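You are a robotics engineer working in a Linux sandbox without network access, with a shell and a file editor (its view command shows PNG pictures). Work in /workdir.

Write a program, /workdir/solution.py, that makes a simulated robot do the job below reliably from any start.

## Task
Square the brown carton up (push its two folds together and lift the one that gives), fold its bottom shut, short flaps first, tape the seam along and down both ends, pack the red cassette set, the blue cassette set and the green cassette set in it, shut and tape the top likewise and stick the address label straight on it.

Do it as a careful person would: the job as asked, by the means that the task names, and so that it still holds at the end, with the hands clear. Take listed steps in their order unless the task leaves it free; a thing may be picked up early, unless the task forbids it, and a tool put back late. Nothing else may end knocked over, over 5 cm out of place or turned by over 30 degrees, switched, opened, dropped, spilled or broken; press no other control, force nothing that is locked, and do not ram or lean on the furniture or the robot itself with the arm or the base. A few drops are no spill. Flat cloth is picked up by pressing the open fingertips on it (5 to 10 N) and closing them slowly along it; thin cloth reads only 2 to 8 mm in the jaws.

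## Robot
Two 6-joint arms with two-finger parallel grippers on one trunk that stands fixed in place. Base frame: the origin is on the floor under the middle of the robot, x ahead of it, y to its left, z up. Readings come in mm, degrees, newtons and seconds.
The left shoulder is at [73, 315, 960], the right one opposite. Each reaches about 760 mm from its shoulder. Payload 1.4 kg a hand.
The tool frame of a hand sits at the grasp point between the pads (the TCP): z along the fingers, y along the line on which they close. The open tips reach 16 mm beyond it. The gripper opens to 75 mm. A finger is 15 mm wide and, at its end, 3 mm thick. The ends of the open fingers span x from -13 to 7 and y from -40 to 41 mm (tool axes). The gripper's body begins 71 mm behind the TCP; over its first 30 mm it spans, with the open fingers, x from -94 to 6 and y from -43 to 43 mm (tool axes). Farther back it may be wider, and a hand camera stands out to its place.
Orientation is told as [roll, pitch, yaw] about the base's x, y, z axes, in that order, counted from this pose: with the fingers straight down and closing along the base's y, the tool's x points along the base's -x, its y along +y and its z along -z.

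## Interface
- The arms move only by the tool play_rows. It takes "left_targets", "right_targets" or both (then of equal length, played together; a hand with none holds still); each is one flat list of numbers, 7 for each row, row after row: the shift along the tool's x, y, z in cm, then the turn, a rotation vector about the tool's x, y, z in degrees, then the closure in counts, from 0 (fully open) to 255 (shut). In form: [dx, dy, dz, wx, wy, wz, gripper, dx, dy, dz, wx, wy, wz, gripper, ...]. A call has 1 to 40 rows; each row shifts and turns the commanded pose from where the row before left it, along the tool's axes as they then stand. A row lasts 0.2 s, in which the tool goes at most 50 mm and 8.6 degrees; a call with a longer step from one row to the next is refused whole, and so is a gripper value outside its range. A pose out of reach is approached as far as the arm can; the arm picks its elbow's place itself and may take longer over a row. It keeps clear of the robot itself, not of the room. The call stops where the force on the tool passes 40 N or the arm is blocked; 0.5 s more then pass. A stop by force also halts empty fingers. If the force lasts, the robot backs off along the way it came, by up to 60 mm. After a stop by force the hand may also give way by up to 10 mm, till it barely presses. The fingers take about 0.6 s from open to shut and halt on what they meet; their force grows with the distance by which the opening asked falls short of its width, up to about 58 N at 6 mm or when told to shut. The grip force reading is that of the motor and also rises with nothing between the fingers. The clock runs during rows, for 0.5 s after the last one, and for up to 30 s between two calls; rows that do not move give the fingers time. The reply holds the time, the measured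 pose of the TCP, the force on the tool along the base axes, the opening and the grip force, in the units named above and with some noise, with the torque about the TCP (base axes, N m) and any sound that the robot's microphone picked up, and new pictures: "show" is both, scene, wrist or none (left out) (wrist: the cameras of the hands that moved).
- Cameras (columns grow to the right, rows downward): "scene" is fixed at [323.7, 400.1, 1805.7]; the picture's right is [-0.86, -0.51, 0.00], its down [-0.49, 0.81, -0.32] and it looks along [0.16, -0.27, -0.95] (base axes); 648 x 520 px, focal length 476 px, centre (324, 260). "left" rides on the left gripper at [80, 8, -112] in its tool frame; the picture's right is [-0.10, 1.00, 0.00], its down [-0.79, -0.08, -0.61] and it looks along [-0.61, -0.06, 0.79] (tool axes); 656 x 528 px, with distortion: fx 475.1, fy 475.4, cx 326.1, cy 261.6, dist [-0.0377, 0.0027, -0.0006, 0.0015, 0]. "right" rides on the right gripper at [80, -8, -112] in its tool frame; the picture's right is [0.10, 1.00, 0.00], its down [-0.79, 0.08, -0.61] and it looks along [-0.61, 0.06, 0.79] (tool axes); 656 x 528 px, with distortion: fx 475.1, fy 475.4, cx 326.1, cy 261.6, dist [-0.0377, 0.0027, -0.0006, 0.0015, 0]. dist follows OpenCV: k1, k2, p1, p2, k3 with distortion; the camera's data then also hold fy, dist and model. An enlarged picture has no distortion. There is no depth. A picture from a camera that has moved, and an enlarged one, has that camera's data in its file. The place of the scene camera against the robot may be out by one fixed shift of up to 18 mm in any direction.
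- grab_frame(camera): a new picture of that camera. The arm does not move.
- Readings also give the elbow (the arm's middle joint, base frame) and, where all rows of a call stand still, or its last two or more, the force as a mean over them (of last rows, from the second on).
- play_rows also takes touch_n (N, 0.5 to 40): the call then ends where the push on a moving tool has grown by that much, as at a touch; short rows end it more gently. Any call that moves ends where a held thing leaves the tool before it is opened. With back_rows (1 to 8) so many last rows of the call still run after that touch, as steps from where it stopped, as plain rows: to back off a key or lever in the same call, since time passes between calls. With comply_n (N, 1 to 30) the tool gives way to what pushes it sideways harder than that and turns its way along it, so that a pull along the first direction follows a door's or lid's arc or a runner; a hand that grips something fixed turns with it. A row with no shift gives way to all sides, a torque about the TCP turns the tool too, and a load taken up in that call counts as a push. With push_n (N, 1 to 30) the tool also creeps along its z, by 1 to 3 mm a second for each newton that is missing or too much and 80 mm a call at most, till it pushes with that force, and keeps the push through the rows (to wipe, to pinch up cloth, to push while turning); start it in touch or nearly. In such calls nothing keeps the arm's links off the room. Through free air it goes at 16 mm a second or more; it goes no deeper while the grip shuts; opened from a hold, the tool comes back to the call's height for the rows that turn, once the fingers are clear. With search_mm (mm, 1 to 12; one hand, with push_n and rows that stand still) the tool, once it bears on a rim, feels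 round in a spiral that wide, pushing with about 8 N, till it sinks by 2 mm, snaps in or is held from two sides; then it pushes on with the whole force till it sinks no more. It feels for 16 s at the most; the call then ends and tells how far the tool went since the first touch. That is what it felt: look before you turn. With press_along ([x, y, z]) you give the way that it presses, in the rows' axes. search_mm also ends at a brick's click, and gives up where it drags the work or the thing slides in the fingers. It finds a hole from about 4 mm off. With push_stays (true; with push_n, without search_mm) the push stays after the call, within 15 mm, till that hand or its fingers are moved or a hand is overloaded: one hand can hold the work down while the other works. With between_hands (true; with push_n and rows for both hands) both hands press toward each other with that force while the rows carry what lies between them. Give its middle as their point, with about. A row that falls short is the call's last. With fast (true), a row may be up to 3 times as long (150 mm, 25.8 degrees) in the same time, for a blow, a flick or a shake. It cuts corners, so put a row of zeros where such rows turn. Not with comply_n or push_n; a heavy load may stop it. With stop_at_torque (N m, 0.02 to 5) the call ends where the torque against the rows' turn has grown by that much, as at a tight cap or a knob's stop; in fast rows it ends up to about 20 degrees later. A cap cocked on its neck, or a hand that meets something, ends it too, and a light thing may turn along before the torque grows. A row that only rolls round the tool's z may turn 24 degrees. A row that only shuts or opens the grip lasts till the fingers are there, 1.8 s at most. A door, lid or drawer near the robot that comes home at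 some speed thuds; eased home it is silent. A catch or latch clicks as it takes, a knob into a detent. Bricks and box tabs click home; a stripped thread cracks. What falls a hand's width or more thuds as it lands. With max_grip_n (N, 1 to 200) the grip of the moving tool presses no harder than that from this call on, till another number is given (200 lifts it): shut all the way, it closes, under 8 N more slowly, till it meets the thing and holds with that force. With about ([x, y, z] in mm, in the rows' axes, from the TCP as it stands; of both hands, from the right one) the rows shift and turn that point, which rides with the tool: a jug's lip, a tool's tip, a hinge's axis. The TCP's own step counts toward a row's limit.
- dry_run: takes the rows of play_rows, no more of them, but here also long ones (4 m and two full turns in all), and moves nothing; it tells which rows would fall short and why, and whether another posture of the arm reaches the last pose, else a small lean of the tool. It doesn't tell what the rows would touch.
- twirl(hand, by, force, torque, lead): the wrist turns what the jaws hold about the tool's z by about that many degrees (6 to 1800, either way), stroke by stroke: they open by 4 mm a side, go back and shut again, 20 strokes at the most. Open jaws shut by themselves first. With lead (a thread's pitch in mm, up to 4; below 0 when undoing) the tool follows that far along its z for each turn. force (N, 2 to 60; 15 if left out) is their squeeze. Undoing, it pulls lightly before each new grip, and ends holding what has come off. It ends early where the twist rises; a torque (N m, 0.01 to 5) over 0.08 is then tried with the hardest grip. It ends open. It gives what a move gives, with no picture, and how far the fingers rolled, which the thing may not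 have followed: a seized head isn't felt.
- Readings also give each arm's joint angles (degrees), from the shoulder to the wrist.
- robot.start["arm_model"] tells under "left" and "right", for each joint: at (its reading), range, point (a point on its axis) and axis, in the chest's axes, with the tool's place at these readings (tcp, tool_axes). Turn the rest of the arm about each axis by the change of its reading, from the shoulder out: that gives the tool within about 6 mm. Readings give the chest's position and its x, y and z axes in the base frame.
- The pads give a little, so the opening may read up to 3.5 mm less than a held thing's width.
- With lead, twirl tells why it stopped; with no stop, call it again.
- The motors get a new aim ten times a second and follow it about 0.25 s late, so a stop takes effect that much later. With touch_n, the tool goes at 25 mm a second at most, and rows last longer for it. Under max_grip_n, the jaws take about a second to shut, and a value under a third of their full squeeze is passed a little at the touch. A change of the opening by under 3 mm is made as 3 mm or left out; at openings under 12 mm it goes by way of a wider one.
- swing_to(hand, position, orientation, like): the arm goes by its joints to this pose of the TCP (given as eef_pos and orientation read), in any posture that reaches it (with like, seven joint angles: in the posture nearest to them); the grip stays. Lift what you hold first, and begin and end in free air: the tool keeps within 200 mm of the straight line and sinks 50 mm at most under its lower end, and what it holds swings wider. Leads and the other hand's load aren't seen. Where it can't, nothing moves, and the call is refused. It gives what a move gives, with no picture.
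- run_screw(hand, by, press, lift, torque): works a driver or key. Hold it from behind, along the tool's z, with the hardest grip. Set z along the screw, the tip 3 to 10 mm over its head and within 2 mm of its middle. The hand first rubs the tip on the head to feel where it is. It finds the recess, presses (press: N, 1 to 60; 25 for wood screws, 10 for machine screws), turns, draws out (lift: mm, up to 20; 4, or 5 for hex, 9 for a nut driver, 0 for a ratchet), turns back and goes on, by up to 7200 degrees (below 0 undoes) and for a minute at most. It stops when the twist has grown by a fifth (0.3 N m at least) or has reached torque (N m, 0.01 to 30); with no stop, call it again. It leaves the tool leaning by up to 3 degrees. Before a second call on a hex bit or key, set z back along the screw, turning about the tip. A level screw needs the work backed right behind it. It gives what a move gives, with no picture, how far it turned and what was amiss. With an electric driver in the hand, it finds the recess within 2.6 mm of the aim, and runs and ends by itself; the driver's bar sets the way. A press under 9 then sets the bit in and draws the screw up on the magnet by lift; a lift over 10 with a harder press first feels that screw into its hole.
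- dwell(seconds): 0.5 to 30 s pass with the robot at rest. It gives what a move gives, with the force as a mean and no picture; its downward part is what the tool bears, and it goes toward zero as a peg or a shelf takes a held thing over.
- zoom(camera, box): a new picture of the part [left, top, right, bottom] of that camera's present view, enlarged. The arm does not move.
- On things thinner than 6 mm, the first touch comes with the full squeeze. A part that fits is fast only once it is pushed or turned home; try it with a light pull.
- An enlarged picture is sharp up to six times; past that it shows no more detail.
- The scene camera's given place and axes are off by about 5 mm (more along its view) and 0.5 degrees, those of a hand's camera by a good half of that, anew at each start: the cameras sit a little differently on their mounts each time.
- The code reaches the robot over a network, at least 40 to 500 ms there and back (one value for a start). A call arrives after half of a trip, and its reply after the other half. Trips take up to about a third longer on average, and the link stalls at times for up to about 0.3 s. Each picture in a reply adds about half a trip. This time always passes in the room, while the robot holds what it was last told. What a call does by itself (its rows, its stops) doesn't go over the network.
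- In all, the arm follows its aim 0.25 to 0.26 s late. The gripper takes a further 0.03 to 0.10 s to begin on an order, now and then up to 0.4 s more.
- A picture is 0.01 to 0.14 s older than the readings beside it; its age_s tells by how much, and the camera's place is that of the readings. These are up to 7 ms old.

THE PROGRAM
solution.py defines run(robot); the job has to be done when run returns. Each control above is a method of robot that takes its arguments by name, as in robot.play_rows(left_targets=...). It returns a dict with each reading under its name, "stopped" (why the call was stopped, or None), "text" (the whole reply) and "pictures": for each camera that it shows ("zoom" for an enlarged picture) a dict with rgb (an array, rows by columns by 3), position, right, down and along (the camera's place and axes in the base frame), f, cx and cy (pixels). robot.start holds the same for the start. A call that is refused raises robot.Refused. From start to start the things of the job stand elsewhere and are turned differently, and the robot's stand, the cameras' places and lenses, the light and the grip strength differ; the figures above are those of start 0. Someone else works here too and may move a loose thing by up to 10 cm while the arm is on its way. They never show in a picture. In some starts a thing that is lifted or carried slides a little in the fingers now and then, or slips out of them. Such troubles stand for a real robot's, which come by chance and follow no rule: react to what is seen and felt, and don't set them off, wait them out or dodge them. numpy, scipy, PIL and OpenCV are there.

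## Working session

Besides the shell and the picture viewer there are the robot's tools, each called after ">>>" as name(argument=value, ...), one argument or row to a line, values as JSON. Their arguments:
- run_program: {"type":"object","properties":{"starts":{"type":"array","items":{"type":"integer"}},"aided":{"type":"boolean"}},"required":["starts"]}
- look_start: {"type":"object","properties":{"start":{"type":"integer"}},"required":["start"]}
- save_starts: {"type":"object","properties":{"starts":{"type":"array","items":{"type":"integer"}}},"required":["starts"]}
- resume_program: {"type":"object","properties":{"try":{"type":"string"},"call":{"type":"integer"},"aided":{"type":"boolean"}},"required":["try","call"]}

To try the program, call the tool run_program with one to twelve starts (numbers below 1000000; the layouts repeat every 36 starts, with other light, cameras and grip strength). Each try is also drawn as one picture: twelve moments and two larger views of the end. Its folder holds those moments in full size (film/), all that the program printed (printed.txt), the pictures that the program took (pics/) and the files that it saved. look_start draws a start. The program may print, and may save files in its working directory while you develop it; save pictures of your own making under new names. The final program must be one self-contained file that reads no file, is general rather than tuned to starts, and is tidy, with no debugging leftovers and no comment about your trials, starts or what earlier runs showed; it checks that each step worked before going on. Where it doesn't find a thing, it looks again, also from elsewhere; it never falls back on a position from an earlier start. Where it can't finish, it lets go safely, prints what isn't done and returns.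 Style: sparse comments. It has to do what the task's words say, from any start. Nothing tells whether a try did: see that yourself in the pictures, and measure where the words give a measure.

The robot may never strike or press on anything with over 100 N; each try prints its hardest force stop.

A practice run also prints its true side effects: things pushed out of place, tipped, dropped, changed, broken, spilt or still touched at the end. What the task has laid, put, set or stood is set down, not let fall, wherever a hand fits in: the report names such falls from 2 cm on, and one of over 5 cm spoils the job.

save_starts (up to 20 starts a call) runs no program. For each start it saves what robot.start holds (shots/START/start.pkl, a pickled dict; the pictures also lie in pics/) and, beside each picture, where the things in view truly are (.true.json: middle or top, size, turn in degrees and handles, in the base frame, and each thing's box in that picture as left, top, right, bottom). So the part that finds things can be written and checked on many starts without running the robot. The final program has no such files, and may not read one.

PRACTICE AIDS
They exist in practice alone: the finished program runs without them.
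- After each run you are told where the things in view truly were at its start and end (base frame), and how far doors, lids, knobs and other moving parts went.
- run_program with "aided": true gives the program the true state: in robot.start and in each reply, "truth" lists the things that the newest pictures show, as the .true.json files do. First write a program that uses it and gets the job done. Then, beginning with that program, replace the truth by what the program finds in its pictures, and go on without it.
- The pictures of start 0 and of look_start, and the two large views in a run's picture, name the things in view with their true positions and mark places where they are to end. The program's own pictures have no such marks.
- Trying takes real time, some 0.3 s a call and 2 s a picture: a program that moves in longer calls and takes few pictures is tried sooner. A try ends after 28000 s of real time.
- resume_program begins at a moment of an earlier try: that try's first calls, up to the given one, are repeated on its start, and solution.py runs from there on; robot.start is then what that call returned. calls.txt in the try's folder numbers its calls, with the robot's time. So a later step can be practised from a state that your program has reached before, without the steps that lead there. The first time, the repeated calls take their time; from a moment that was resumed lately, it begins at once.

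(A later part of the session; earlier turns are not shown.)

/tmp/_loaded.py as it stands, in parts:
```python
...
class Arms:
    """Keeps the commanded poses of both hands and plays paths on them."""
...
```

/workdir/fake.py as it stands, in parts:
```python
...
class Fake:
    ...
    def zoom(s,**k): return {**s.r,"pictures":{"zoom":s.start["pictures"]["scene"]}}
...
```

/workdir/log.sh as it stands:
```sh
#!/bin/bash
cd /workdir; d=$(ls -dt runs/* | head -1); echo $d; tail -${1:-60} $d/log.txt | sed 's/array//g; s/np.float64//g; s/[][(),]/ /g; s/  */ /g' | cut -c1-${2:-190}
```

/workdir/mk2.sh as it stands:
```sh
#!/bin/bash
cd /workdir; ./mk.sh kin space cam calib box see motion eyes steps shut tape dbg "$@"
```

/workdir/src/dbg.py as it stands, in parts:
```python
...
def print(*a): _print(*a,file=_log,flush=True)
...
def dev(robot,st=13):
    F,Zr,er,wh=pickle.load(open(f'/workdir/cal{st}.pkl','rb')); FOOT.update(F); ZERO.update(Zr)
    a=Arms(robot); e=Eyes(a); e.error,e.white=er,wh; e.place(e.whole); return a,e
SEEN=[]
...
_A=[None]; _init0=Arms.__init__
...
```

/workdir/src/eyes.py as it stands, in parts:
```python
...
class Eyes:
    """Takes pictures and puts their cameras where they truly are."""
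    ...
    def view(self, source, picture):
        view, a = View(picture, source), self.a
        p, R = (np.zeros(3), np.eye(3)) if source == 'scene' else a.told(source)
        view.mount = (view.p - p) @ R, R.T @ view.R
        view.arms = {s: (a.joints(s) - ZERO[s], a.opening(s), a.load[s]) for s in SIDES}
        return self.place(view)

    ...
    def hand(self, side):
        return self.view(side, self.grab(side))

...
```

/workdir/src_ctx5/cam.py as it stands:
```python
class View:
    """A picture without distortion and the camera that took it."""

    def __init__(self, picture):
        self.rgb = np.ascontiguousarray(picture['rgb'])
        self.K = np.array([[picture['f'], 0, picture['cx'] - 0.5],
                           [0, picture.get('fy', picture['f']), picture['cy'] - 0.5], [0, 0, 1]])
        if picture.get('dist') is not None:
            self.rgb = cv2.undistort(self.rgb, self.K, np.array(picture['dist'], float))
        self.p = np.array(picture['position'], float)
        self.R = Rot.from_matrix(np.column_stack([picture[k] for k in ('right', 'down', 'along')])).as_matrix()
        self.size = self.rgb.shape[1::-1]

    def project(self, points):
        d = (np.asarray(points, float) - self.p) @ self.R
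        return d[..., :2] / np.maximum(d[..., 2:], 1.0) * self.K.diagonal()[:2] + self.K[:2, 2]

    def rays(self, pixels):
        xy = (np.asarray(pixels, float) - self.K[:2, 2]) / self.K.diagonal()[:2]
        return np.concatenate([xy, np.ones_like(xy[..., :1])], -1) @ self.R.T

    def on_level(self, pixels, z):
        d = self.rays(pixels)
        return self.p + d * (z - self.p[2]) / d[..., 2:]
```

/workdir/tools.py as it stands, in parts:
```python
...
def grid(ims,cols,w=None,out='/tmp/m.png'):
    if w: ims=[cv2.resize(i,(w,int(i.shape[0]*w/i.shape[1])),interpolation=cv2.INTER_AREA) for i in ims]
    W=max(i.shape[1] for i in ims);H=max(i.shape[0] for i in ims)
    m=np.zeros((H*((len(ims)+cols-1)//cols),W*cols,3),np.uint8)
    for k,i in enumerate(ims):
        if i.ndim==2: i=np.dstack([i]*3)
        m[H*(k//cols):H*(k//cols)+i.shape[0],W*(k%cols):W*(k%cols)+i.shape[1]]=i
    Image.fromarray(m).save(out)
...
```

>>> run_program(
  starts=[13],
  aided=true,
)

```text
start 13: the program crashed; ended at 7 s after 4 calls; force stops 0; side effects: none; picture: runs/054_start13/film.png
truly, at the start (base frame, mm): brown carton middle [487.0, 71.0, 742.0], turned -88.0 degrees; cassette set middle [334.0, 405.0, 776.0], turned -81.0 degrees; brown carton inside top [444.0, 70.0, 813.0], turned -88.0 degrees; cassette set middle [346.0, 212.0, 776.0], turned 174.0 degrees; cassette set middle [508.0, 344.0, 776.0], turned -116.0 degrees; address label middle [305.0, -424.0, 815.0], turned -71.0 degrees; brown carton back bottom flap middle [408.0, -72.0, 751.0], turned to 0.0 degrees (shut 90.0, open 0.0); brown carton front bottom flap middle [403.0, 68.0, 742.0], turned to 0.0 degrees (shut 90.0, open 0.0); brown carton left bottom flap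 middle [406.0, 98.0, 748.0], turned to 0.0 degrees (shut 90.0, open 0.0); brown carton back wall middle [492.0, -68.0, 751.0], turned to 178.0 degrees (shut 90.0, open 0.0); brown carton left wall middle [485.0, 102.0, 748.0], turned to 2.0 degrees (shut 90.0, open 0.0); brown carton back top flap middle [576.0, -65.0, 751.0], turned to 0.0 degrees (shut 90.0, open 0.0); brown carton front top flap middle [570.0, 75.0, 742.0], turned to 0.0 degrees (shut 90.0, open 0.0); brown carton left top flap middle [565.0, 105.0, 748.0], turned to 0.0 degrees (shut 90.0, open 0.0); label feeder middle [330.0, -416.0, 777.0], turned -71.0 degrees
truly, at the end (base frame, mm): brown carton middle [487.0, 71.0, 742.0], turned -88.0 degrees; cassette set middle [334.0, 405.0, 776.0], turned -81.0 degrees; brown carton inside top [444.0, 70.0, 813.0], turned -88.0 degrees; cassette set middle [346.0, 212.0, 776.0], turned 174.0 degrees; cassette set middle [508.0, 344.0, 776.0], turned -116.0 degrees; address label middle [305.0, -424.0, 815.0], turned -71.0 degrees; label feeder middle [330.0, -416.0, 777.0], turned -71.0 degrees; red tape gun middle [538.0, -452.0, 769.0], turned -99.0 degrees; brown carton back bottom flap middle [408.0, -72.0, 751.0], turned to 0.0 degrees (shut 90.0, open 0.0); brown carton back wall middle [492.0, -68.0, 751.0], turned to 178.0 degrees (shut 90.0, open 0.0)
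truly, parts that move: brown carton back bottom flap turns from 90 (shut) to 0 (open) degrees: 0 at the start, 0 to 0 on the way, 0 at the end; brown carton front bottom flap turns from 90 (shut) to 0 (open) degrees: 0 at the start, 0 to 0 on the way, 0 at the end; brown carton left bottom flap turns from 90 (shut) to 0 (open) degrees: 0 at the start, 0 to 0 on the way, 0 at the end; brown carton back wall turns from 90 (shut) to 0 (open) degrees: 178 at the start, 178 to 178 on the way, 178 at the end; brown carton left wall turns from 90 (shut) to 0 (open) degrees: 2 at the start, 2 to 2 on the way, 2 at the end; brown carton back top flap turns from 90 (shut) to 0 (open) degrees: 0 at the start, 0 to 0 on the way, 0 at the end; brown carton front top flap turns from 90 (shut) to 0 (open) degrees: 0 at the start, 0 to 0 on the way, 0 at the end; brown carton left top flap turns from 90 (shut) to 0 (open) degrees: 0 at the start, 0 to 0 on the way, 0 at the end
Traceback (most recent call last):
  File "solution.py", line 1375, in run
    peek(a,e,'right',c-v*45,B,azs=(-71,-50,-90,-30),els=(35,50,65),ds=(200,260))
    ~~~~^^^^^^^^^^^^^^^^^^^^^^^^^^^^^^^^^^^^^^^^^^^^^^^^^^^^^^^^^^^^^^^^^^^^^^^^
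  File "solution.py", line 1367, in peek
    i=np.argmax(np.minimum(sc,8)-np.arange(len(K))*1e-3); print('peek',K[i],sc[i]); a.travel(s,p[i],R[i],B); return keep(e.hand(s))
                                                                                                                         ~~~~~~^^^
  File "solution.py", line 871, in hand
    return self.view(side, self.grab(side))
           ~~~~~~~~~^^^^^^^^^^^^^^^^^^^^^^^
  File "solution.py", line 854, in view
    p, R = (np.zeros(3), np.eye(3)) if source == 'scene' else a.told(source)
                                                              ~~~~~~^^^^^^^^
  File "solution.py", line 616, in told
    return np.array(self.reply[side + '_eef_pos']), from_rpy(self.reply[side + '_orientation'])
                    ~~~~~~~~~~^^^^^^^^^^^^^^^^^^^
KeyError: 'right_eef_pos'
```

```bash
cd /workdir; cat src/eyes.py src/cam.py src/box.py src/see.py; cat fake.py
```

```text
def looking(side, eye, target, roll=0.0):
    """The hand's pose for which its camera at eye has the target above the fingers in its picture."""
    s, along = -SIGN[side], unit(target - eye)
    down = rot(along, roll) @ unit(Z - along * along[2] + 1e-6 * X)
    camera = np.column_stack([np.cross(down, along), down, along]) @ rot(X, -12)
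    mount = np.column_stack([vec(-0.1 * s, 1, 0), vec(-0.79, -0.08 * s, -0.61), vec(-0.61, -0.06 * s, 0.79)])
    R = Rot.from_matrix(camera @ mount.T).as_matrix()
    return eye - R @ vec(80, 8 * s, -112), R


class Eyes:
    """Takes pictures and puts their cameras where they truly are."""

    def __init__(self, arms):
        self.a, self.robot = arms, arms.robot
        self.error = {source: np.zeros(6) for source in ('scene', *SIDES)}
        self.white = dict.fromkeys(self.error, vec(150, 145, 130))
        self.whole = self.view('scene', self.robot.start['pictures'].get('scene') or self.grab('scene'))

    def grab(self, source):
        self.a.reply = self.robot.grab_frame(camera=source)
        return self.a.reply['pictures'][source]

    def view(self, source, picture):
        view, a = View(picture, source), self.a
        p, R = (np.zeros(3), np.eye(3)) if source == 'scene' else a.told(source)
        view.mount = (view.p - p) @ R, R.T @ view.R
        view.arms = {s: (a.joints(s) - ZERO[s], a.opening(s), a.load[s]) for s in SIDES}
        return self.place(view)

    def place(self, view):
        error, source = self.error[view.source], view.source
        p, R = (np.zeros(3), np.eye(3)) if source == 'scene' else forward(source, view.arms[source][0] + ZERO[source])[:2]
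        view.p, view.R = p + R @ (view.mount[0] + error[:3]), R @ view.mount[1] @ from_rotvec(error[3:])
        view.reset(self.white[source])
        for side, (q, width, load) in view.arms.items():
            for i, balls in enumerate(arm_solids(side, q + ZERO[side], width, load)):
                if side != source or i not in (1, 2, 4, 5):
                    view.hide(balls)
        return view

    def hand(self, side):
        return self.view(side, self.grab(side))

    def scene(self, middle=None, size=420.0):
        """The fixed camera's picture, enlarged round middle."""
        if middle is None:
            return self.view('scene', self.grab('scene'))
        whole = self.whole
        full = vec(*whole.rgb.shape[1::-1])
        half = full / 2 * np.clip(size * whole.K[0, 0] / norm(middle - whole.p) / full[1], 1 / 6, 0.99)
        centre = np.clip(whole.project(middle), half, full - half)
        self.a.reply = self.robot.zoom(camera='scene', box=[int(v) for v in (*(centre - half), *(centre + half))])
        return self.view('scene', self.a.reply['pictures']['zoom'])
# Hue, half its width, least and most saturation, least and most brightness, all against the table's grey.
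COLOURS = {'red': (-8, 17, 0.25, 9, -2.2, 9), 'green': (-143, 25, 0.2, 9, -1.8, 9), 'blue': (120, 25, 0.25, 9, -1.6, 9),
           'card': (-58, 13, 0.22, 0.75, -1.4, 9), 'tape': (-66, 12, 0.68, 9, -1.7, 9),
           'dark': (0, 999, -9, 0.35, -9, -0.7), 'paper': (0, 999, -9, 0.2, -0.3, 9)}


def within(x, low, high, soft):
    return np.clip(np.minimum(x - low, high - x) / soft + 0.5, 0, 1)


class View:
    """A picture without distortion and the camera that took it."""

    def __init__(self, picture, source):
        self.source, self.rgb = source, np.ascontiguousarray(picture['rgb'])
        self.K = np.array([[picture['f'], 0, picture['cx'] - 0.5],
                           [0, picture.get('fy', picture['f']), picture['cy'] - 0.5], [0, 0, 1]])
        if picture.get('dist') is not None:
            self.rgb = cv2.undistort(self.rgb, self.K, np.array(picture['dist'], float))
        self.p = np.array(picture['position'], float)
        self.R = Rot.from_matrix(np.column_stack([picture[k] for k in ('right', 'down', 'along')])).as_matrix()

    def reset(self, white):
        self.free = np.pad(np.ones(np.subtract(self.rgb.shape[:2], 8), np.float32), 4)
        self.white, self.masks = white, {}

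    def project(self, points):
        d = (np.asarray(points, float) - self.p) @ self.R
        return d[..., :2] / np.maximum(d[..., 2:], 1e-3) * self.K.diagonal()[:2] + self.K[:2, 2]

    def rays(self, pixels):
        xy = (np.asarray(pixels, float) - self.K[:2, 2]) / self.K.diagonal()[:2]
        return np.concatenate([xy, np.ones_like(xy[..., :1])], -1) @ self.R.T

    def sample(self, image, points):
        """The image's values at a grid of points in space; zero outside the picture."""
        return cv2.remap(image, np.clip(self.project(points), -9, 9999).astype(np.float32), None, cv2.INTER_LINEAR)

    def hide(self, balls):
        """Marks the part of the picture that a solid round these balls covers."""
        balls = balls[(balls[:, :3] - self.p) @ self.R[:, 2] > balls[:, 3] / 2 + 8]
        if len(balls):
            ring = rot(Z, np.arange(0, 360, 30)) @ X @ self.R.T
            pixels = self.project(balls[:, None, :3] + ring * (balls[:, 3:, None] * 1.1 + 2)).reshape(-1, 2)
            cv2.fillConvexPoly(self.free, cv2.convexHull(np.clip(pixels, -2e4, 2e4).astype(np.int32)), 0)

    def tones(self):
        return np.log((cv2.GaussianBlur(self.rgb.astype(np.float32), (0, 0), 0.8) + 8) / (self.white + 8).astype(np.float32))

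    def mask(self, colour):
        """How well each pixel has that colour, from 0 to 1."""
        if colour not in self.masks:
            r, g, b = np.moveaxis(self.tones(), -1, 0)
            hue, width, pale, rich, dim, bright = COLOURS[colour]
            self.masks[colour] = (within(wrap(np.degrees(np.arctan2(b - g, r - g)) - hue), -width, width, 8)
                                  * within(np.hypot(r - g, b - g), pale, rich, 0.12) * within(g, dim, bright, 0.3))
        return self.masks[colour]
LENGTH, WIDTH, DEPTH, FLAP = 200.0, 140.0, 96.0, 72.0
SHORT, LONG = [(0, 1), (0, -1)], [(1, 1), (1, -1)]
FLAPS = SHORT + LONG
CASSETTE = vec(112, 37, 72)


class Carton:
    """The carton: its middle, its axes (along its length, across it, out of the end being worked on),
    the angle between its walls and the angles by which the flaps of that end and of the other are folded in."""

    def __init__(self, middle, axes, shear=90.0, folds=(0, 0, 0, 0), under=(0, 0, 0, 0)):
        self.middle, self.shear = np.array(middle, float), shear
        self.axes = rot(Z, axes) if np.isscalar(axes) else axes
        self.folds, self.under = np.array(folds, float), np.array(under, float)

    def but(self, **changes):
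        return Carton(**{**vars(self), **changes})

    def at(self, *local):
        return self.middle + self.axes @ vec(*local)

    def wall(self, flap):
        """The middle of a wall (axis, sign) and its outward normal."""
        (axis, sign), c, s = flap, cos(self.shear), sin(self.shear)
        out = self.axes @ (Y if axis else vec(s, -c, 0)) * sign
        return self.at(*(vec(c, s, 0) * WIDTH if axis else X * LENGTH) * sign / 2) + 2 * out, out

    def flap_axes(self, flap, angle, end=1):
        """Outward, along the crease and toward the free edge, for a flap folded in by angle."""
        out, up = self.wall(flap)[1], self.axes[:, 2] * end
        crease = np.cross(up, out)
        return rot(crease, -np.asarray(angle, float)) @ np.column_stack([out, crease, up])

    def on_flap(self, flap, angle, radius, along=0.0, off=0.0, end=1):
        hinge = self.wall(flap)[0] + self.axes[:, 2] * (44, 48)[flap[0]] * end
        local = np.stack(np.broadcast_arrays(off, along, radius), -1)[..., None]
        return hinge + (self.flap_axes(flap, angle, end) @ local)[..., 0]

    def flap(self, flap, angle=None, end=1):
        angle = (self.folds if end > 0 else self.under)[FLAPS.index(flap)] if angle is None else angle
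        middle = self.on_flap(flap, angle, FLAP / 2, end=end)
        return Block(middle[..., None, :] if np.ndim(angle) else middle, self.flap_axes(flap, angle, end), (3, (134, 196)[flap[0]], FLAP))

    def walls(self):
        return [Block(self.wall(f)[0], self.flap_axes(f, 0), ((3, WIDTH, 88), (3, LENGTH, DEPTH))[f[0]]) for f in FLAPS]

    def plates(self):
        return self.walls() + [self.flap(f, end=end) for end in (1, -1) for f in FLAPS]

    def body(self, above=0.0, below=FLAP):
        size = LENGTH + 8 + WIDTH * abs(cos(self.shear)), WIDTH * sin(self.shear) + 8, DEPTH + above + below
        return Block(self.at(0, 0, (above - below) / 2), self.axes, size)


def lying(x, y, yaw, shear=2.0):
    """The carton on its front wall, whose middle is at (x, y), with its bottom as the end being worked on."""
    u = heading(yaw)
    middle = vec(x, y, TABLE + 3.7 + WIDTH / 2 * sin(shear)) + u * WIDTH / 2 * cos(shear)
    return Carton(middle, np.column_stack([u, Z, np.cross(u, Z)]), shear)


def cassette(x, y, yaw):
    return Block((x, y, TABLE + CASSETTE[2] / 2), yaw, CASSETTE)
def first_hit(eye, points, blocks, shrink=0.0):
    """How far along the way from the eye to each point the first block lies, as a fraction."""
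    first = np.full(points.shape[:-1], np.inf)
    for block in blocks:
        half = np.maximum(block.size / 2 - shrink, 0.01)
        start, way = (eye - block.middle) @ block.axes, (points - eye) @ block.axes + 1e-9
        a, b = (-half - start) / way, (half - start) / way
        enter = np.minimum(a, b).max(-1)
        first = np.minimum(first, np.where((enter < np.maximum(a, b).min(-1)) & (enter > 0), enter, np.inf))
    return first


def edge_samples(blocks, spacing):
    """Points along the blocks' edges: the block, the edge's axis and the place in units of the block's size."""
    rows = []
    for (b, block), axis in itertools.product(enumerate(blocks), range(3)):
        count = int(block.size[axis] / spacing)
        corners = itertools.product((-0.5, 0.5) if block.size[0] > 5 else (0,), (-0.5, 0.5))
        for t, corner in itertools.product(range(count), corners):
            rows.append((b, axis, *np.insert(corner, axis, (t + 0.5) / count - 0.5)))
    rows = np.array(rows)
    return rows[:, 0].astype(int), rows[:, 1].astype(int), rows[:, 2:]


def edge_points(blocks, samples):
    which, axis, place = samples
    middles, axes, sizes = (np.array([getattr(b, k) for b in blocks])[which] for k in ('middle', 'axes', 'size'))
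    return middles + (axes @ (place * sizes)[..., None])[..., 0], axes[np.arange(len(which)), :, axis]


def facing(block, eye):
    """Of a thin plate, whose rims look dark, only the face that is turned to the eye."""
    if block.size[0] > 5:
        return block
    normal = block.axes[:, 0] * np.sign((eye - block.middle) @ block.axes[:, 0])
    return Block(block.middle + normal * block.size[0] / 2, block.axes, block.size * vec(0, 1, 1))


def edge_evidence(view, blocks, samples, colour, others, offsets):
    """For the edge points in sight: their indices, normals, whether they are on the outline, and how much
    the picture looks like their edge at each offset along the normal."""
    blocks = [facing(b, view.p) for b in blocks]
    points, ways = edge_points(blocks, samples)
    sight = points - view.p
    seen = (first_hit(view.p, points, blocks + others, 0.6) > 1) & (np.abs((unit(sight) * ways).sum(-1)) < 0.95)
    seen = np.flatnonzero(seen & (view.sample(view.free, points[None])[0] > 0.9))
    if not len(seen):
        return seen, np.zeros((0, 3)), np.zeros(0, bool), np.zeros((0, len(offsets)))
    points, normals = points[seen], unit(np.cross(sight, ways)[seen])
    pixel = norm(sight[seen])[:, None, None] / view.K[0, 0] * normals[:, None]
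    line = points[:, None] + offsets[:, None] * normals[:, None]
    tones = view.tones()
    step = sum(view.sample(tones, line + pixel + ways[seen, None] * t) - view.sample(tones, line - pixel + ways[seen, None] * t)
               for t in (-1.5, 0, 1.5)) / 3
    strength = norm(step) + 2 * norm(step - step.mean(-1, keepdims=True))
    body = [np.isfinite(first_hit(view.p, points + s * 1.5 * normals, blocks))[:, None] for s in (-1, 1)]
    shown = [view.sample(view.mask(colour), line + s * 2.5 * pixel) for s in (-1, 1)]
    gate = np.prod([np.where(b, m, 1 - 0.6 * m) for b, m in zip(body, shown)], 0) * np.where(body[0] & body[1], 0.6, 1)
    return seen, normals, (body[0] ^ body[1])[:, 0], strength / (strength + 0.3) * gate * view.sample(view.free, line)


def fit(shape, guess, sigma, views, colour, others=(), spacing=7.0):
    """The values near guess for which the edges of the blocks shape(values) lie on edges in the views.

    Also returns the share of the outline that the pictures bear out and the length of it in sight."""
    guess, sigma, random = np.array(guess, float), np.array(sigma, float), np.random.default_rng(0)
    samples, values = edge_samples(shape(guess), spacing), guess
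    for spread in (1, 0.5, 0.2, 0.06):
        blocks = shape(values)
        points = edge_points(blocks, samples)[0]
        moves = np.array([edge_points(shape(values + 0.01 * s), samples)[0] - points for s in np.diag(sigma)]) * 100
        reach = 2 + 2 * spread * np.percentile(norm(norm(moves).T), 90)
        offsets = np.linspace(-reach, reach, 101)
        parts = [edge_evidence(v, blocks, samples, colour, list(others), offsets) for v in views]
        seen, normals, outline, evidence = map(np.concatenate, zip(*parts))
        if outline.sum() < 5:
            return guess, 0.0, 0.0
        slopes, rows = (moves[:, seen] * normals).sum(-1) * 50 / reach, np.arange(len(seen))
        best, scatter = np.zeros(len(guess)), np.full(len(guess), float(spread))
        for width in (9, 7, 5, 3, 2, 1):
            smooth = ndimage.uniform_filter1d(ndimage.maximum_filter1d(evidence, width), width + 1 - width % 2)
            trials = best + scatter * random.normal(size=(300, len(guess)))
            score = smooth[rows, np.clip(np.rint(trials @ slopes).astype(int) + 50, 0, 100)].sum(1)
            elite = trials[np.argsort(norm(trials + (values - guess) / sigma) ** 2 * 0.5 - score)[:20]]
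            best, scatter = elite.mean(0), elite.std(0) * 1.2 + 0.03 * spread
        values = values + best * sigma
    found = ndimage.maximum_filter1d(evidence, int(150 / reach) | 1)[rows, np.clip(np.rint(best @ slopes).astype(int) + 50, 0, 100)]
    return values, (found[outline] > 0.3).mean(), outline.sum() * spacing


CELL = 5.0
GROUND = np.stack(np.meshgrid(np.arange(150, 850, CELL), np.arange(-850, 750, CELL), [TABLE], indexing='ij'), -1)[:, :, 0]


def plan_of(views, colour, height, others=()):
    """For each cell of the table, how well the views agree on that colour at that height; nan where none sees it."""
    points, total, count = GROUND + Z * height, 0, 0
    for view in views:
        free = (view.sample(view.free, points) > 0.9) & (first_hit(view.p, points, others) > 1)
        total, count = total + free * view.sample(view.mask(colour), points), count + free
    return total / np.where(count, count, np.nan)


def patch(yaw, size, offset=(0, 0), rim=15.0):
    """A template for plans: a rectangle against its surround."""
    half = np.ceil((norm(vec(*size)) / 2 + norm(vec(*offset)) + rim) / CELL)
    cells = np.stack(np.meshgrid(*[np.arange(-half, half + 1) * CELL] * 2, indexing='ij'), -1) @ rot(Z, yaw)[:2, :2]
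    beyond = (np.abs(cells - offset) - np.divide(size, 2)).max(-1)
    inner, outer = beyond < 0, (beyond > 0) & (beyond < rim)
    return inner / inner.sum() - 0.7 * outer / outer.sum()


def locate(layers, yaws=range(0, 180, 6)):
    """The (x, y, yaw) at which the layers, each a plan with a patch's size and offset, match best; and how well."""
    scores = np.array([sum(cv2.filter2D(np.nan_to_num(plan, nan=0.15), -1, patch(yaw, *form)) for plan, *form in layers) for yaw in yaws])
    k, i, j = np.unravel_index(np.argmax(scores), scores.shape)
    return vec(*GROUND[i, j, :2], yaws[k]), scores.max() / len(layers)
# kinematic dry run of solution.py: reports rows out of reach
import os,sys,pickle,copy
import numpy as np
g={}; exec(compile(open('/workdir/solution.py').read(),'solution.py','exec'),g)
g['to_rpy']=lambda R: g['Rot'].from_matrix(R@g['DOWN']).as_euler('xyz',degrees=True)
class Fake:
    class Refused(Exception): pass
    def __init__(s,arg):
        s.start=pickle.load(open(f'/workdir/shots/{arg}/start.pkl','rb')); s.r=copy.copy(s.start); s.n=0
        if len(sys.argv)>2: s.start=s.r=pickle.load(open(sys.argv[2],'rb'))
        if os.environ.get('PARK'):
            for k in g['SIDES']:
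                q=np.array([-40,-5,88,75,90,0.]); p,R,_=g['forward'](k,q); s.r[k+'_eef_pos']=list(p); s.r[k+'_orientation']=list(g['to_rpy'](R)); s.r[k+'_joint angles']=list(np.insert(q,2,0))
            s.start=s.r
        s.P={k:(np.array(s.r[k+'_eef_pos']),g['from_rpy'](s.r[k+'_orientation'])) for k in g['SIDES']}
    def play_rows(s,**kw):
        s.n+=1
        for k in g['SIDES']:
            rows=kw.get(k+'_targets')
            if not rows: continue
            p,R=s.P[k]; worst=(99,)
            for i,r in enumerate(np.reshape(rows,(-1,7))):
                if np.linalg.norm(r[:3])>5 or np.linalg.norm(r[3:6])>8.6: print('!!LONG',s.n,k,i,r)
                p=p+R@r[:3]*10; R=R@g['from_rotvec'](r[3:6]); q,room=g['inverse'](k,p,R)
                if room<worst[0]: worst=(room,i,p.round(),q.round())
            if worst[0]<2: print('!!REACH call',s.n,k,worst)
            s.P[k]=(p,R); s.r=dict(s.r); s.r[k+'_eef_pos']=list(p); s.r[k+'_orientation']=list(g['to_rpy'](R)); s.r[k+'_joint angles']=list(np.insert(q,2,0))
        return s.r
    def zoom(s,**k): return {**s.r,"pictures":{"zoom":s.start["pictures"]["scene"]}}
    def __getattr__(s,n): return lambda **k: s.r
g['ang']=lambda r:(0,9)
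for n in('st','rep','angles','truth','torq','pivots','look'): g[n]=lambda *a,**k:None
g['wall']=lambda r:([('x',20)],0)
g['zoomat']=lambda *a,**k:None
def _feel(s,side,way,far,step=5,at=g['TIP']):
    s.shift(side,way*far*.6); return s.point(side,at)-way*-2
g['Arms'].feel=_feel
g['front']=lambda r:None
g['run'](Fake(sys.argv[1]))
```

```bash
cd /workdir; python3 - <<'E'
s=open('src/eyes.py').read()
s=s.replace("""        self.a.reply = self.robot.grab_frame(camera=source)
        return self.a.reply['pictures'][source]
""","""        return self.robot.grab_frame(camera=source)['pictures'][source]
""")
s=s.replace("""    def hand(self, side):
        return""","""    def hand(self, side):
        self.a.reply = self.robot.dwell(seconds=0.5)
        return""")
s=s.replace("""        self.a.reply = self.robot.zoom(camera='scene', box=[int(v) for v in (*(centre - half), *(centre + half))])
        return self.view('scene', self.a.reply['pictures']['zoom'])""","""        box = [int(v) for v in (*(centre - half), *(centre + half))]
        return self.view('scene', self.robot.zoom(camera='scene', box=box)['pictures']['zoom'])""")
open('src/eyes.py','w').write(s)
s=open('src/dbg.py').read()
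s=s.replace("""    a=Arms(robot); e=Eyes(a); e.error""","""    a=Arms(Tap(robot) if robot.__class__.__name__!='Fake' else robot); e=Eyes(a); e.error""")
s+='''class Tap:
    def __init__(s,r): s.r=r
    def __getattr__(s,n):
        f=getattr(s.r,n)
        if n not in('grab_frame','zoom'): return f
        def g(**k):
            r=f(**k); _A[0].reply={**_A[0].reply,'truth':r.get('truth',[])}; return r
        return g
'''
open('src/dbg.py','w').write(s)
E
./mk2.sh x8; python3 fake.py 13; tail -5 log.txt
```

```text
[] 
[] 
[] 
[] 
[] 
```

>>> run_program(
  starts=[13],
  aided=true,
)

```text
start 13: the program ran to its end; ended at 53 s after 49 calls; force stops 0; side effects: post label is still touched; picture: runs/055_start13/film.png
truly, at the start (base frame, mm): brown carton middle [487.0, 71.0, 742.0], turned -88.0 degrees; cassette set middle [334.0, 405.0, 776.0], turned -81.0 degrees; brown carton inside top [444.0, 70.0, 813.0], turned -88.0 degrees; cassette set middle [346.0, 212.0, 776.0], turned 174.0 degrees; cassette set middle [508.0, 344.0, 776.0], turned -116.0 degrees; address label middle [305.0, -424.0, 815.0], turned -71.0 degrees; brown carton back bottom flap middle [408.0, -72.0, 751.0], turned to 0.0 degrees (shut 90.0, open 0.0); brown carton front bottom flap middle [403.0, 68.0, 742.0], turned to 0.0 degrees (shut 90.0, open 0.0); brown carton left bottom flap middle [406.0, 98.0, 748.0], turned to 0.0 degrees (shut 90.0, open 0.0); brown carton back wall middle [492.0, -68.0, 751.0], turned to 178.0 degrees (shut 90.0, open 0.0); brown carton left wall middle [485.0, 102.0, 748.0], turned to 2.0 degrees (shut 90.0, open 0.0); brown carton back top flap middle [576.0, -65.0, 751.0], turned to 0.0 degrees (shut 90.0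, open 0.0); brown carton front top flap middle [570.0, 75.0, 742.0], turned to 0.0 degrees (shut 90.0, open 0.0); brown carton left top flap middle [565.0, 105.0, 748.0], turned to 0.0 degrees (shut 90.0, open 0.0); label feeder middle [330.0, -416.0, 777.0], turned -71.0 degrees
truly, at the end (base frame, mm): cassette set middle [334.0, 405.0, 776.0], turned -81.0 degrees; brown carton inside top [444.0, 70.0, 813.0], turned -88.0 degrees; cassette set middle [346.0, 212.0, 776.0], turned 174.0 degrees; cassette set middle [508.0, 344.0, 776.0], turned -116.0 degrees; address label middle [340.0, -424.0, 919.0], turned -74.0 degrees; label feeder middle [330.0, -415.0, 777.0], turned -71.0 degrees; red tape gun middle [538.0, -452.0, 769.0], turned -99.0 degrees; brown carton back bottom flap middle [408.0, -72.0, 751.0], turned to 0.0 degrees (shut 90.0, open 0.0); brown carton back wall middle [492.0, -68.0, 751.0], turned to 178.0 degrees (shut 90.0, open 0.0); brown carton front bottom flap middle [403.0, 68.0, 742.0], turned to 0.0 degrees (shut 90.0, open 0.0); brown carton left bottom flap middle [406.0, 98.0, 748.0], turned to 0.0 degrees (shut 90.0, open 0.0)
truly, parts that move: brown carton back bottom flap turns from 90 (shut) to 0 (open) degrees: 0 at the start, 0 to 0 on the way, 0 at the end; brown carton front bottom flap turns from 90 (shut) to 0 (open) degrees: 0 at the start, 0 to 0 on the way, 0 at the end; brown carton left bottom flap turns from 90 (shut) to 0 (open) degrees: 0 at the start, 0 to 0 on the way, 0 at the end; brown carton back wall turns from 90 (shut) to 0 (open) degrees: 178 at the start, 178 to 178 on the way, 178 at the end; brown carton left wall turns from 90 (shut) to 0 (open) degrees: 2 at the start, 2 to 2 on the way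, 2 at the end; brown carton back top flap turns from 90 (shut) to 0 (open) degrees: 0 at the start, 0 to 0 on the way, 0 at the end; brown carton front top flap turns from 90 (shut) to 0 (open) degrees: 0 at the start, 0 to 0 on the way, 0 at the end; brown carton left top flap turns from 90 (shut) to 0 (open) degrees: 0 at the start, 0 to 0 on the way, 0 at the end
```

```bash
cd /workdir; ./log.sh 40 170; ls runs/055_start13/pics; cat show.py
```

```text
runs/055_start13
peek -71 35 200 0 15.0
 15. 
peek -71 25 380 0 15.0
 r t 25.0 p 255.1 -442.8 827.2 e 3.2 3.9 4.3 re 1.7 -1.3 -1.2 F -2.2 -3. 7.9 T 0.01 -0.13 -0.06 op 31.8 
 305.0 -424.0 815.0 -71.0 0 76.0 114.0 0.0 
 r t 27.5 p 257.8 -440.7 830.2 e 1. 4.2 4.3 re 1.7 -0.9 -0.7 F -5.1 -5.8 11.3 T 0.03 -0.26 0.06 op 22.8 
 305.0 -424.0 816.0 -71.0 0 76.0 114.0 0.0 
 r t 30.1 p 259.2 -437.4 835.5 e -1.7 6.2 7.2 re 2.8 -0. -0.7 F -9.7 -9.6 18. T 0.03 -0.3 -0.01 op 15.4 
 308.0 -424.0 822.0 -75.0 0 76.0 114.0 0.0 
 r t 32.8 p 271.4 -433. 841.3 e 6.4 9.2 10.4 re 4.5 -2.2 -1.8 F -5.5 -5.5 16.7 T -0.5 -0.23 -0.18 op 0.3 
 315.0 -422.0 831.0 -76.0 0 76.0 114.0 0.0 
 r t 36.4 p 268.5 -436.4 843.8 e 3.5 5.8 3. re 2.9 -0.9 -1.8 F 0.9 0.1 1.6 T 0.11 -0.06 -0.02 op 0.3 
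 313.0 -425.0 832.0 -76.0 1 76.0 114.0 0.0 
 r t 38.9 p 267.5 -441.6 854. e 2.5 0.6 -1.8 re 0.9 -0.4 -1.3 F 0.4 0.3 -0.7 T 0.0 -0.03 0.02 op 0.3 
 311.0 -431.0 837.0 -75.0 13 76.0 114.0 0.0 
 r t 41.5 p 272. -440. 872.1 e 2.3 0.5 -3.8 re 0.5 -0.7 -0.9 F 0. -0.4 -0.6 T -0.03 0.0 0.0 op 0.3 
 313.0 -432.0 846.0 -74.0 31 76.0 114.0 0.0 
 r t 44.6 p 290.1 -435.6 898.6 e 1.5 -1.5 -2.3 re 0.5 -0.2 -0.9 F -0.3 0.1 -0.6 T -0.01 0.04 -0.04 op 0.3 
 323.0 -429.0 860.0 -74.0 49 76.0 114.0 0.0 
 r t 48.1 p 317.6 -425.4 928.3 e 0.6 -1.1 -2.6 re 0.4 -0.3 -0.5 F -0.6 -0.1 -0.5 T -0.02 0.02 -0.01 op 0.3 
 339.0 -424.0 881.0 -74.0 66 76.0 114.0 0.0 
 r t 51.5 p 318.8 -425.2 967. e 1.8 -0.9 -3.9 re 0.4 -0.1 -0.6 F 0.1 -0.1 -0.5 T -0.03 0.0 -0.03 op 0.3 
 340.0 -424.0 919.0 -74.0 66 76.0 114.0 0.0 
000_left.json
000_left.png
000_right.json
000_right.png
000_scene.json
000_scene.png
006_right.json
006_right.png
015_left.json
015_left.png
018_left.json
018_left.png
021_right.json
021_right.png
024_left.json
024_left.png
028_left.json
028_left.png
031_left.json
031_left.png
033_right.json
033_right.png
037_left.json
037_left.png
040_left.json
040_left.png
044_left.json
044_left.png
047_left.json
047_left.png
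051_left.json
051_left.png
054_left.json
054_left.png
057_right.json
057_right.png
058_zoom.json
058_zoom.png
from tools import *
# show.py COLS W suffix:index ... : brightened montage of pictures of the newest run (index from the end)
d=sorted(glob.glob('runs/*'))[-1] if not os.environ.get('RUN') else glob.glob('runs/'+os.environ['RUN']+'*')[0]; ims=[]
for k in sys.argv[3:]:
    kind,_,idx=k.partition(':'); fs=sorted(glob.glob(f'{d}/pics/*_{kind}.png'),key=lambda f:int(os.path.basename(f).split('_')[0]))
    fs=[fs[-int(i)] for i in idx.split(',')] if idx and idx[0]!='l' else fs[-int(idx[1:] or 99):]
    for f in fs:
        im=(255*(np.array(Image.open(f).convert('RGB'))/255.)**.7).astype(np.uint8); cv2.putText(im,os.path.basename(f)[:-4],(4,22),0,.8,(255,255,0),2); ims.append(im)
grid(ims,int(sys.argv[1]),int(sys.argv[2]))
```

```bash
cd /workdir; python3 show.py 4 400 right:4,3,2,1 left:10,7,4,3,2,1 zoom:1
```

```text
(no output)
```

View /tmp/m.png

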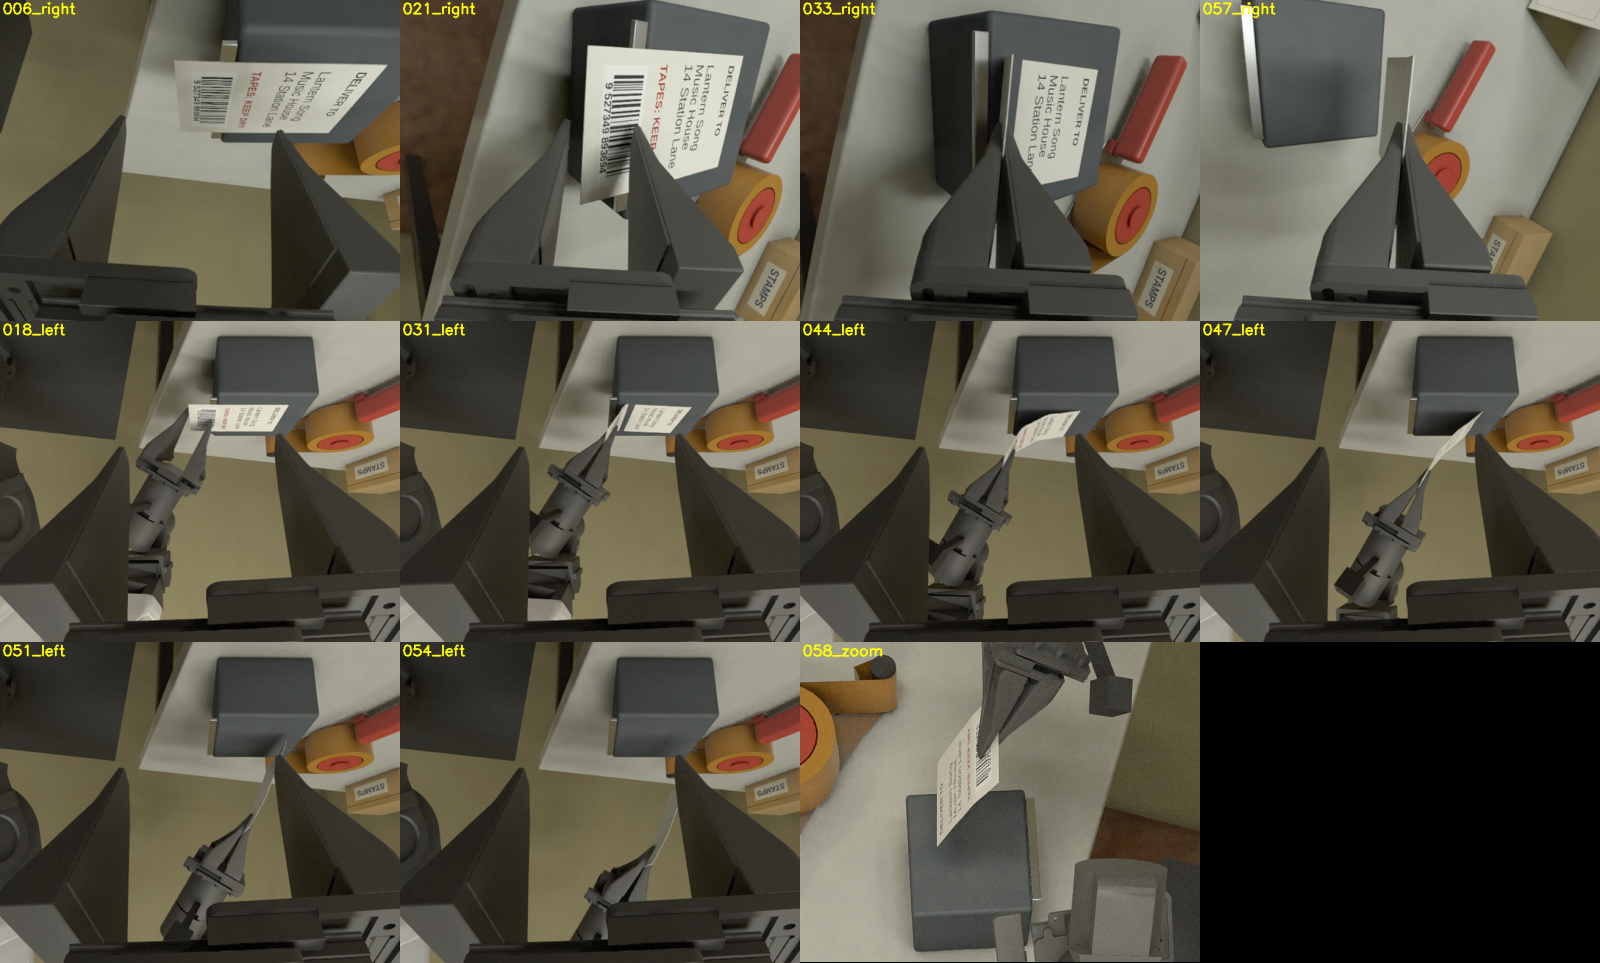

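```bash
cd /workdir; ls runs/055_start13 runs/055_start13/film; python3 - <<'E'
from tools import *
ims=[np.array(Image.open(f'shots/{i}/pics/000_scene.png').convert('RGB'))[40:440,60:648] for i in (13,1,2,3,4,5)]
grid([(255*(im/255.)**.75).astype(np.uint8) for im in ims],3,560)
E
```

```text
runs/055_start13:
calls.txt
film
film.png
log.txt
pics
printed.txt
rec.pkl
seen.pkl
solution.py

runs/055_start13/film:
00_0s.png
01_7s.png
02_12s.png
03_20s.png
04_25s.png
05_30s.png
06_30s.png
07_35s.png
08_40s.png
09_47s.png
10_53s.png
11_53s.png
```

View /tmp/m.png

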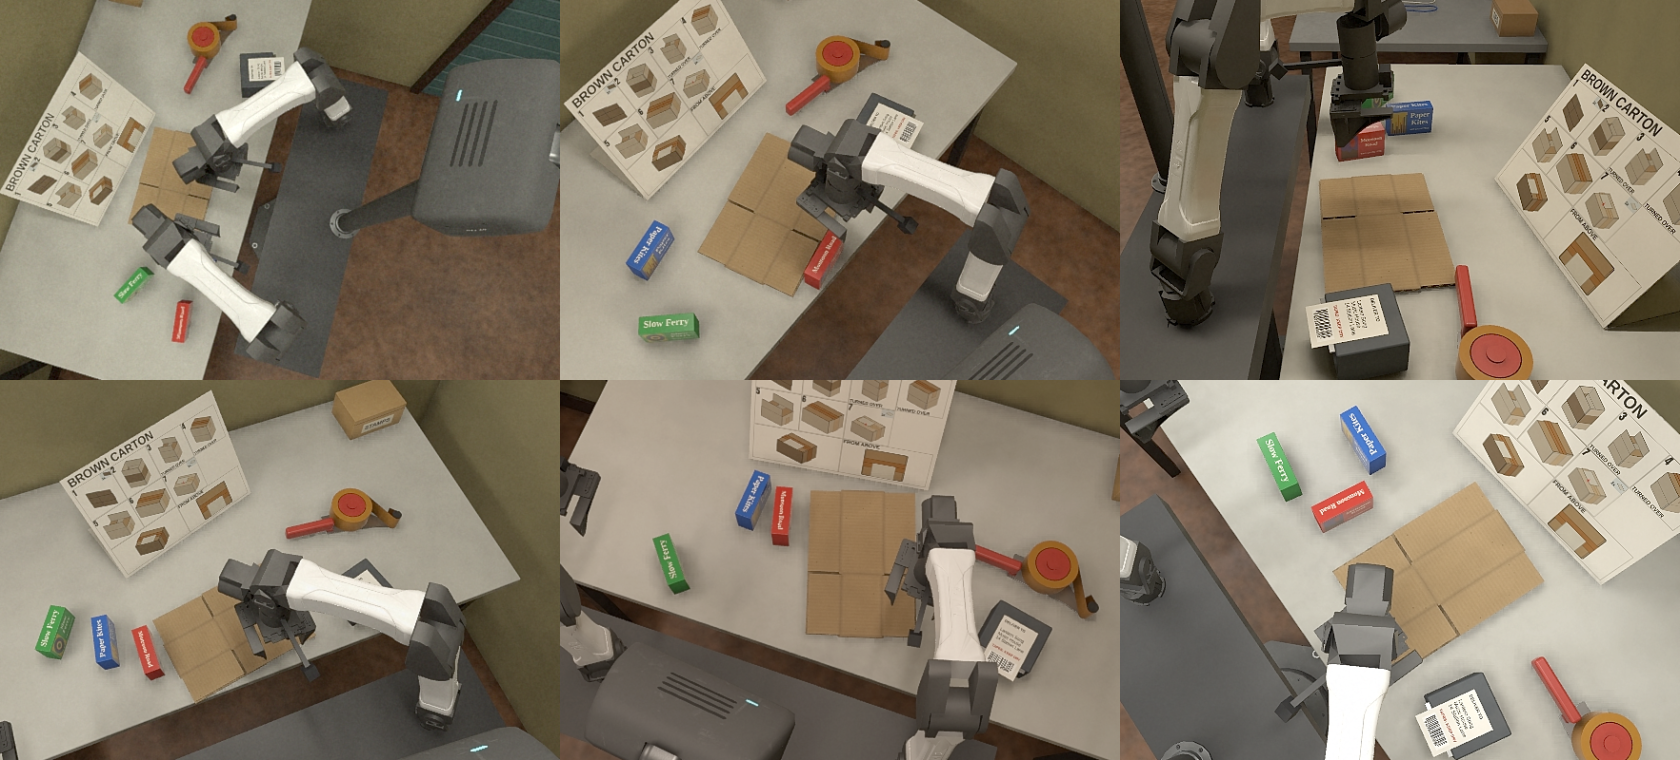

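```bash
cd /workdir; python3 - <<'E'
from tools import *
im=Image.open('runs/055_start13/film.png'); print(im.size)
w,h=im.size
im.crop((0,int(h*0.55),w,h)).save('/tmp/m.png')
E
```

```text
(1280, 1000)
```

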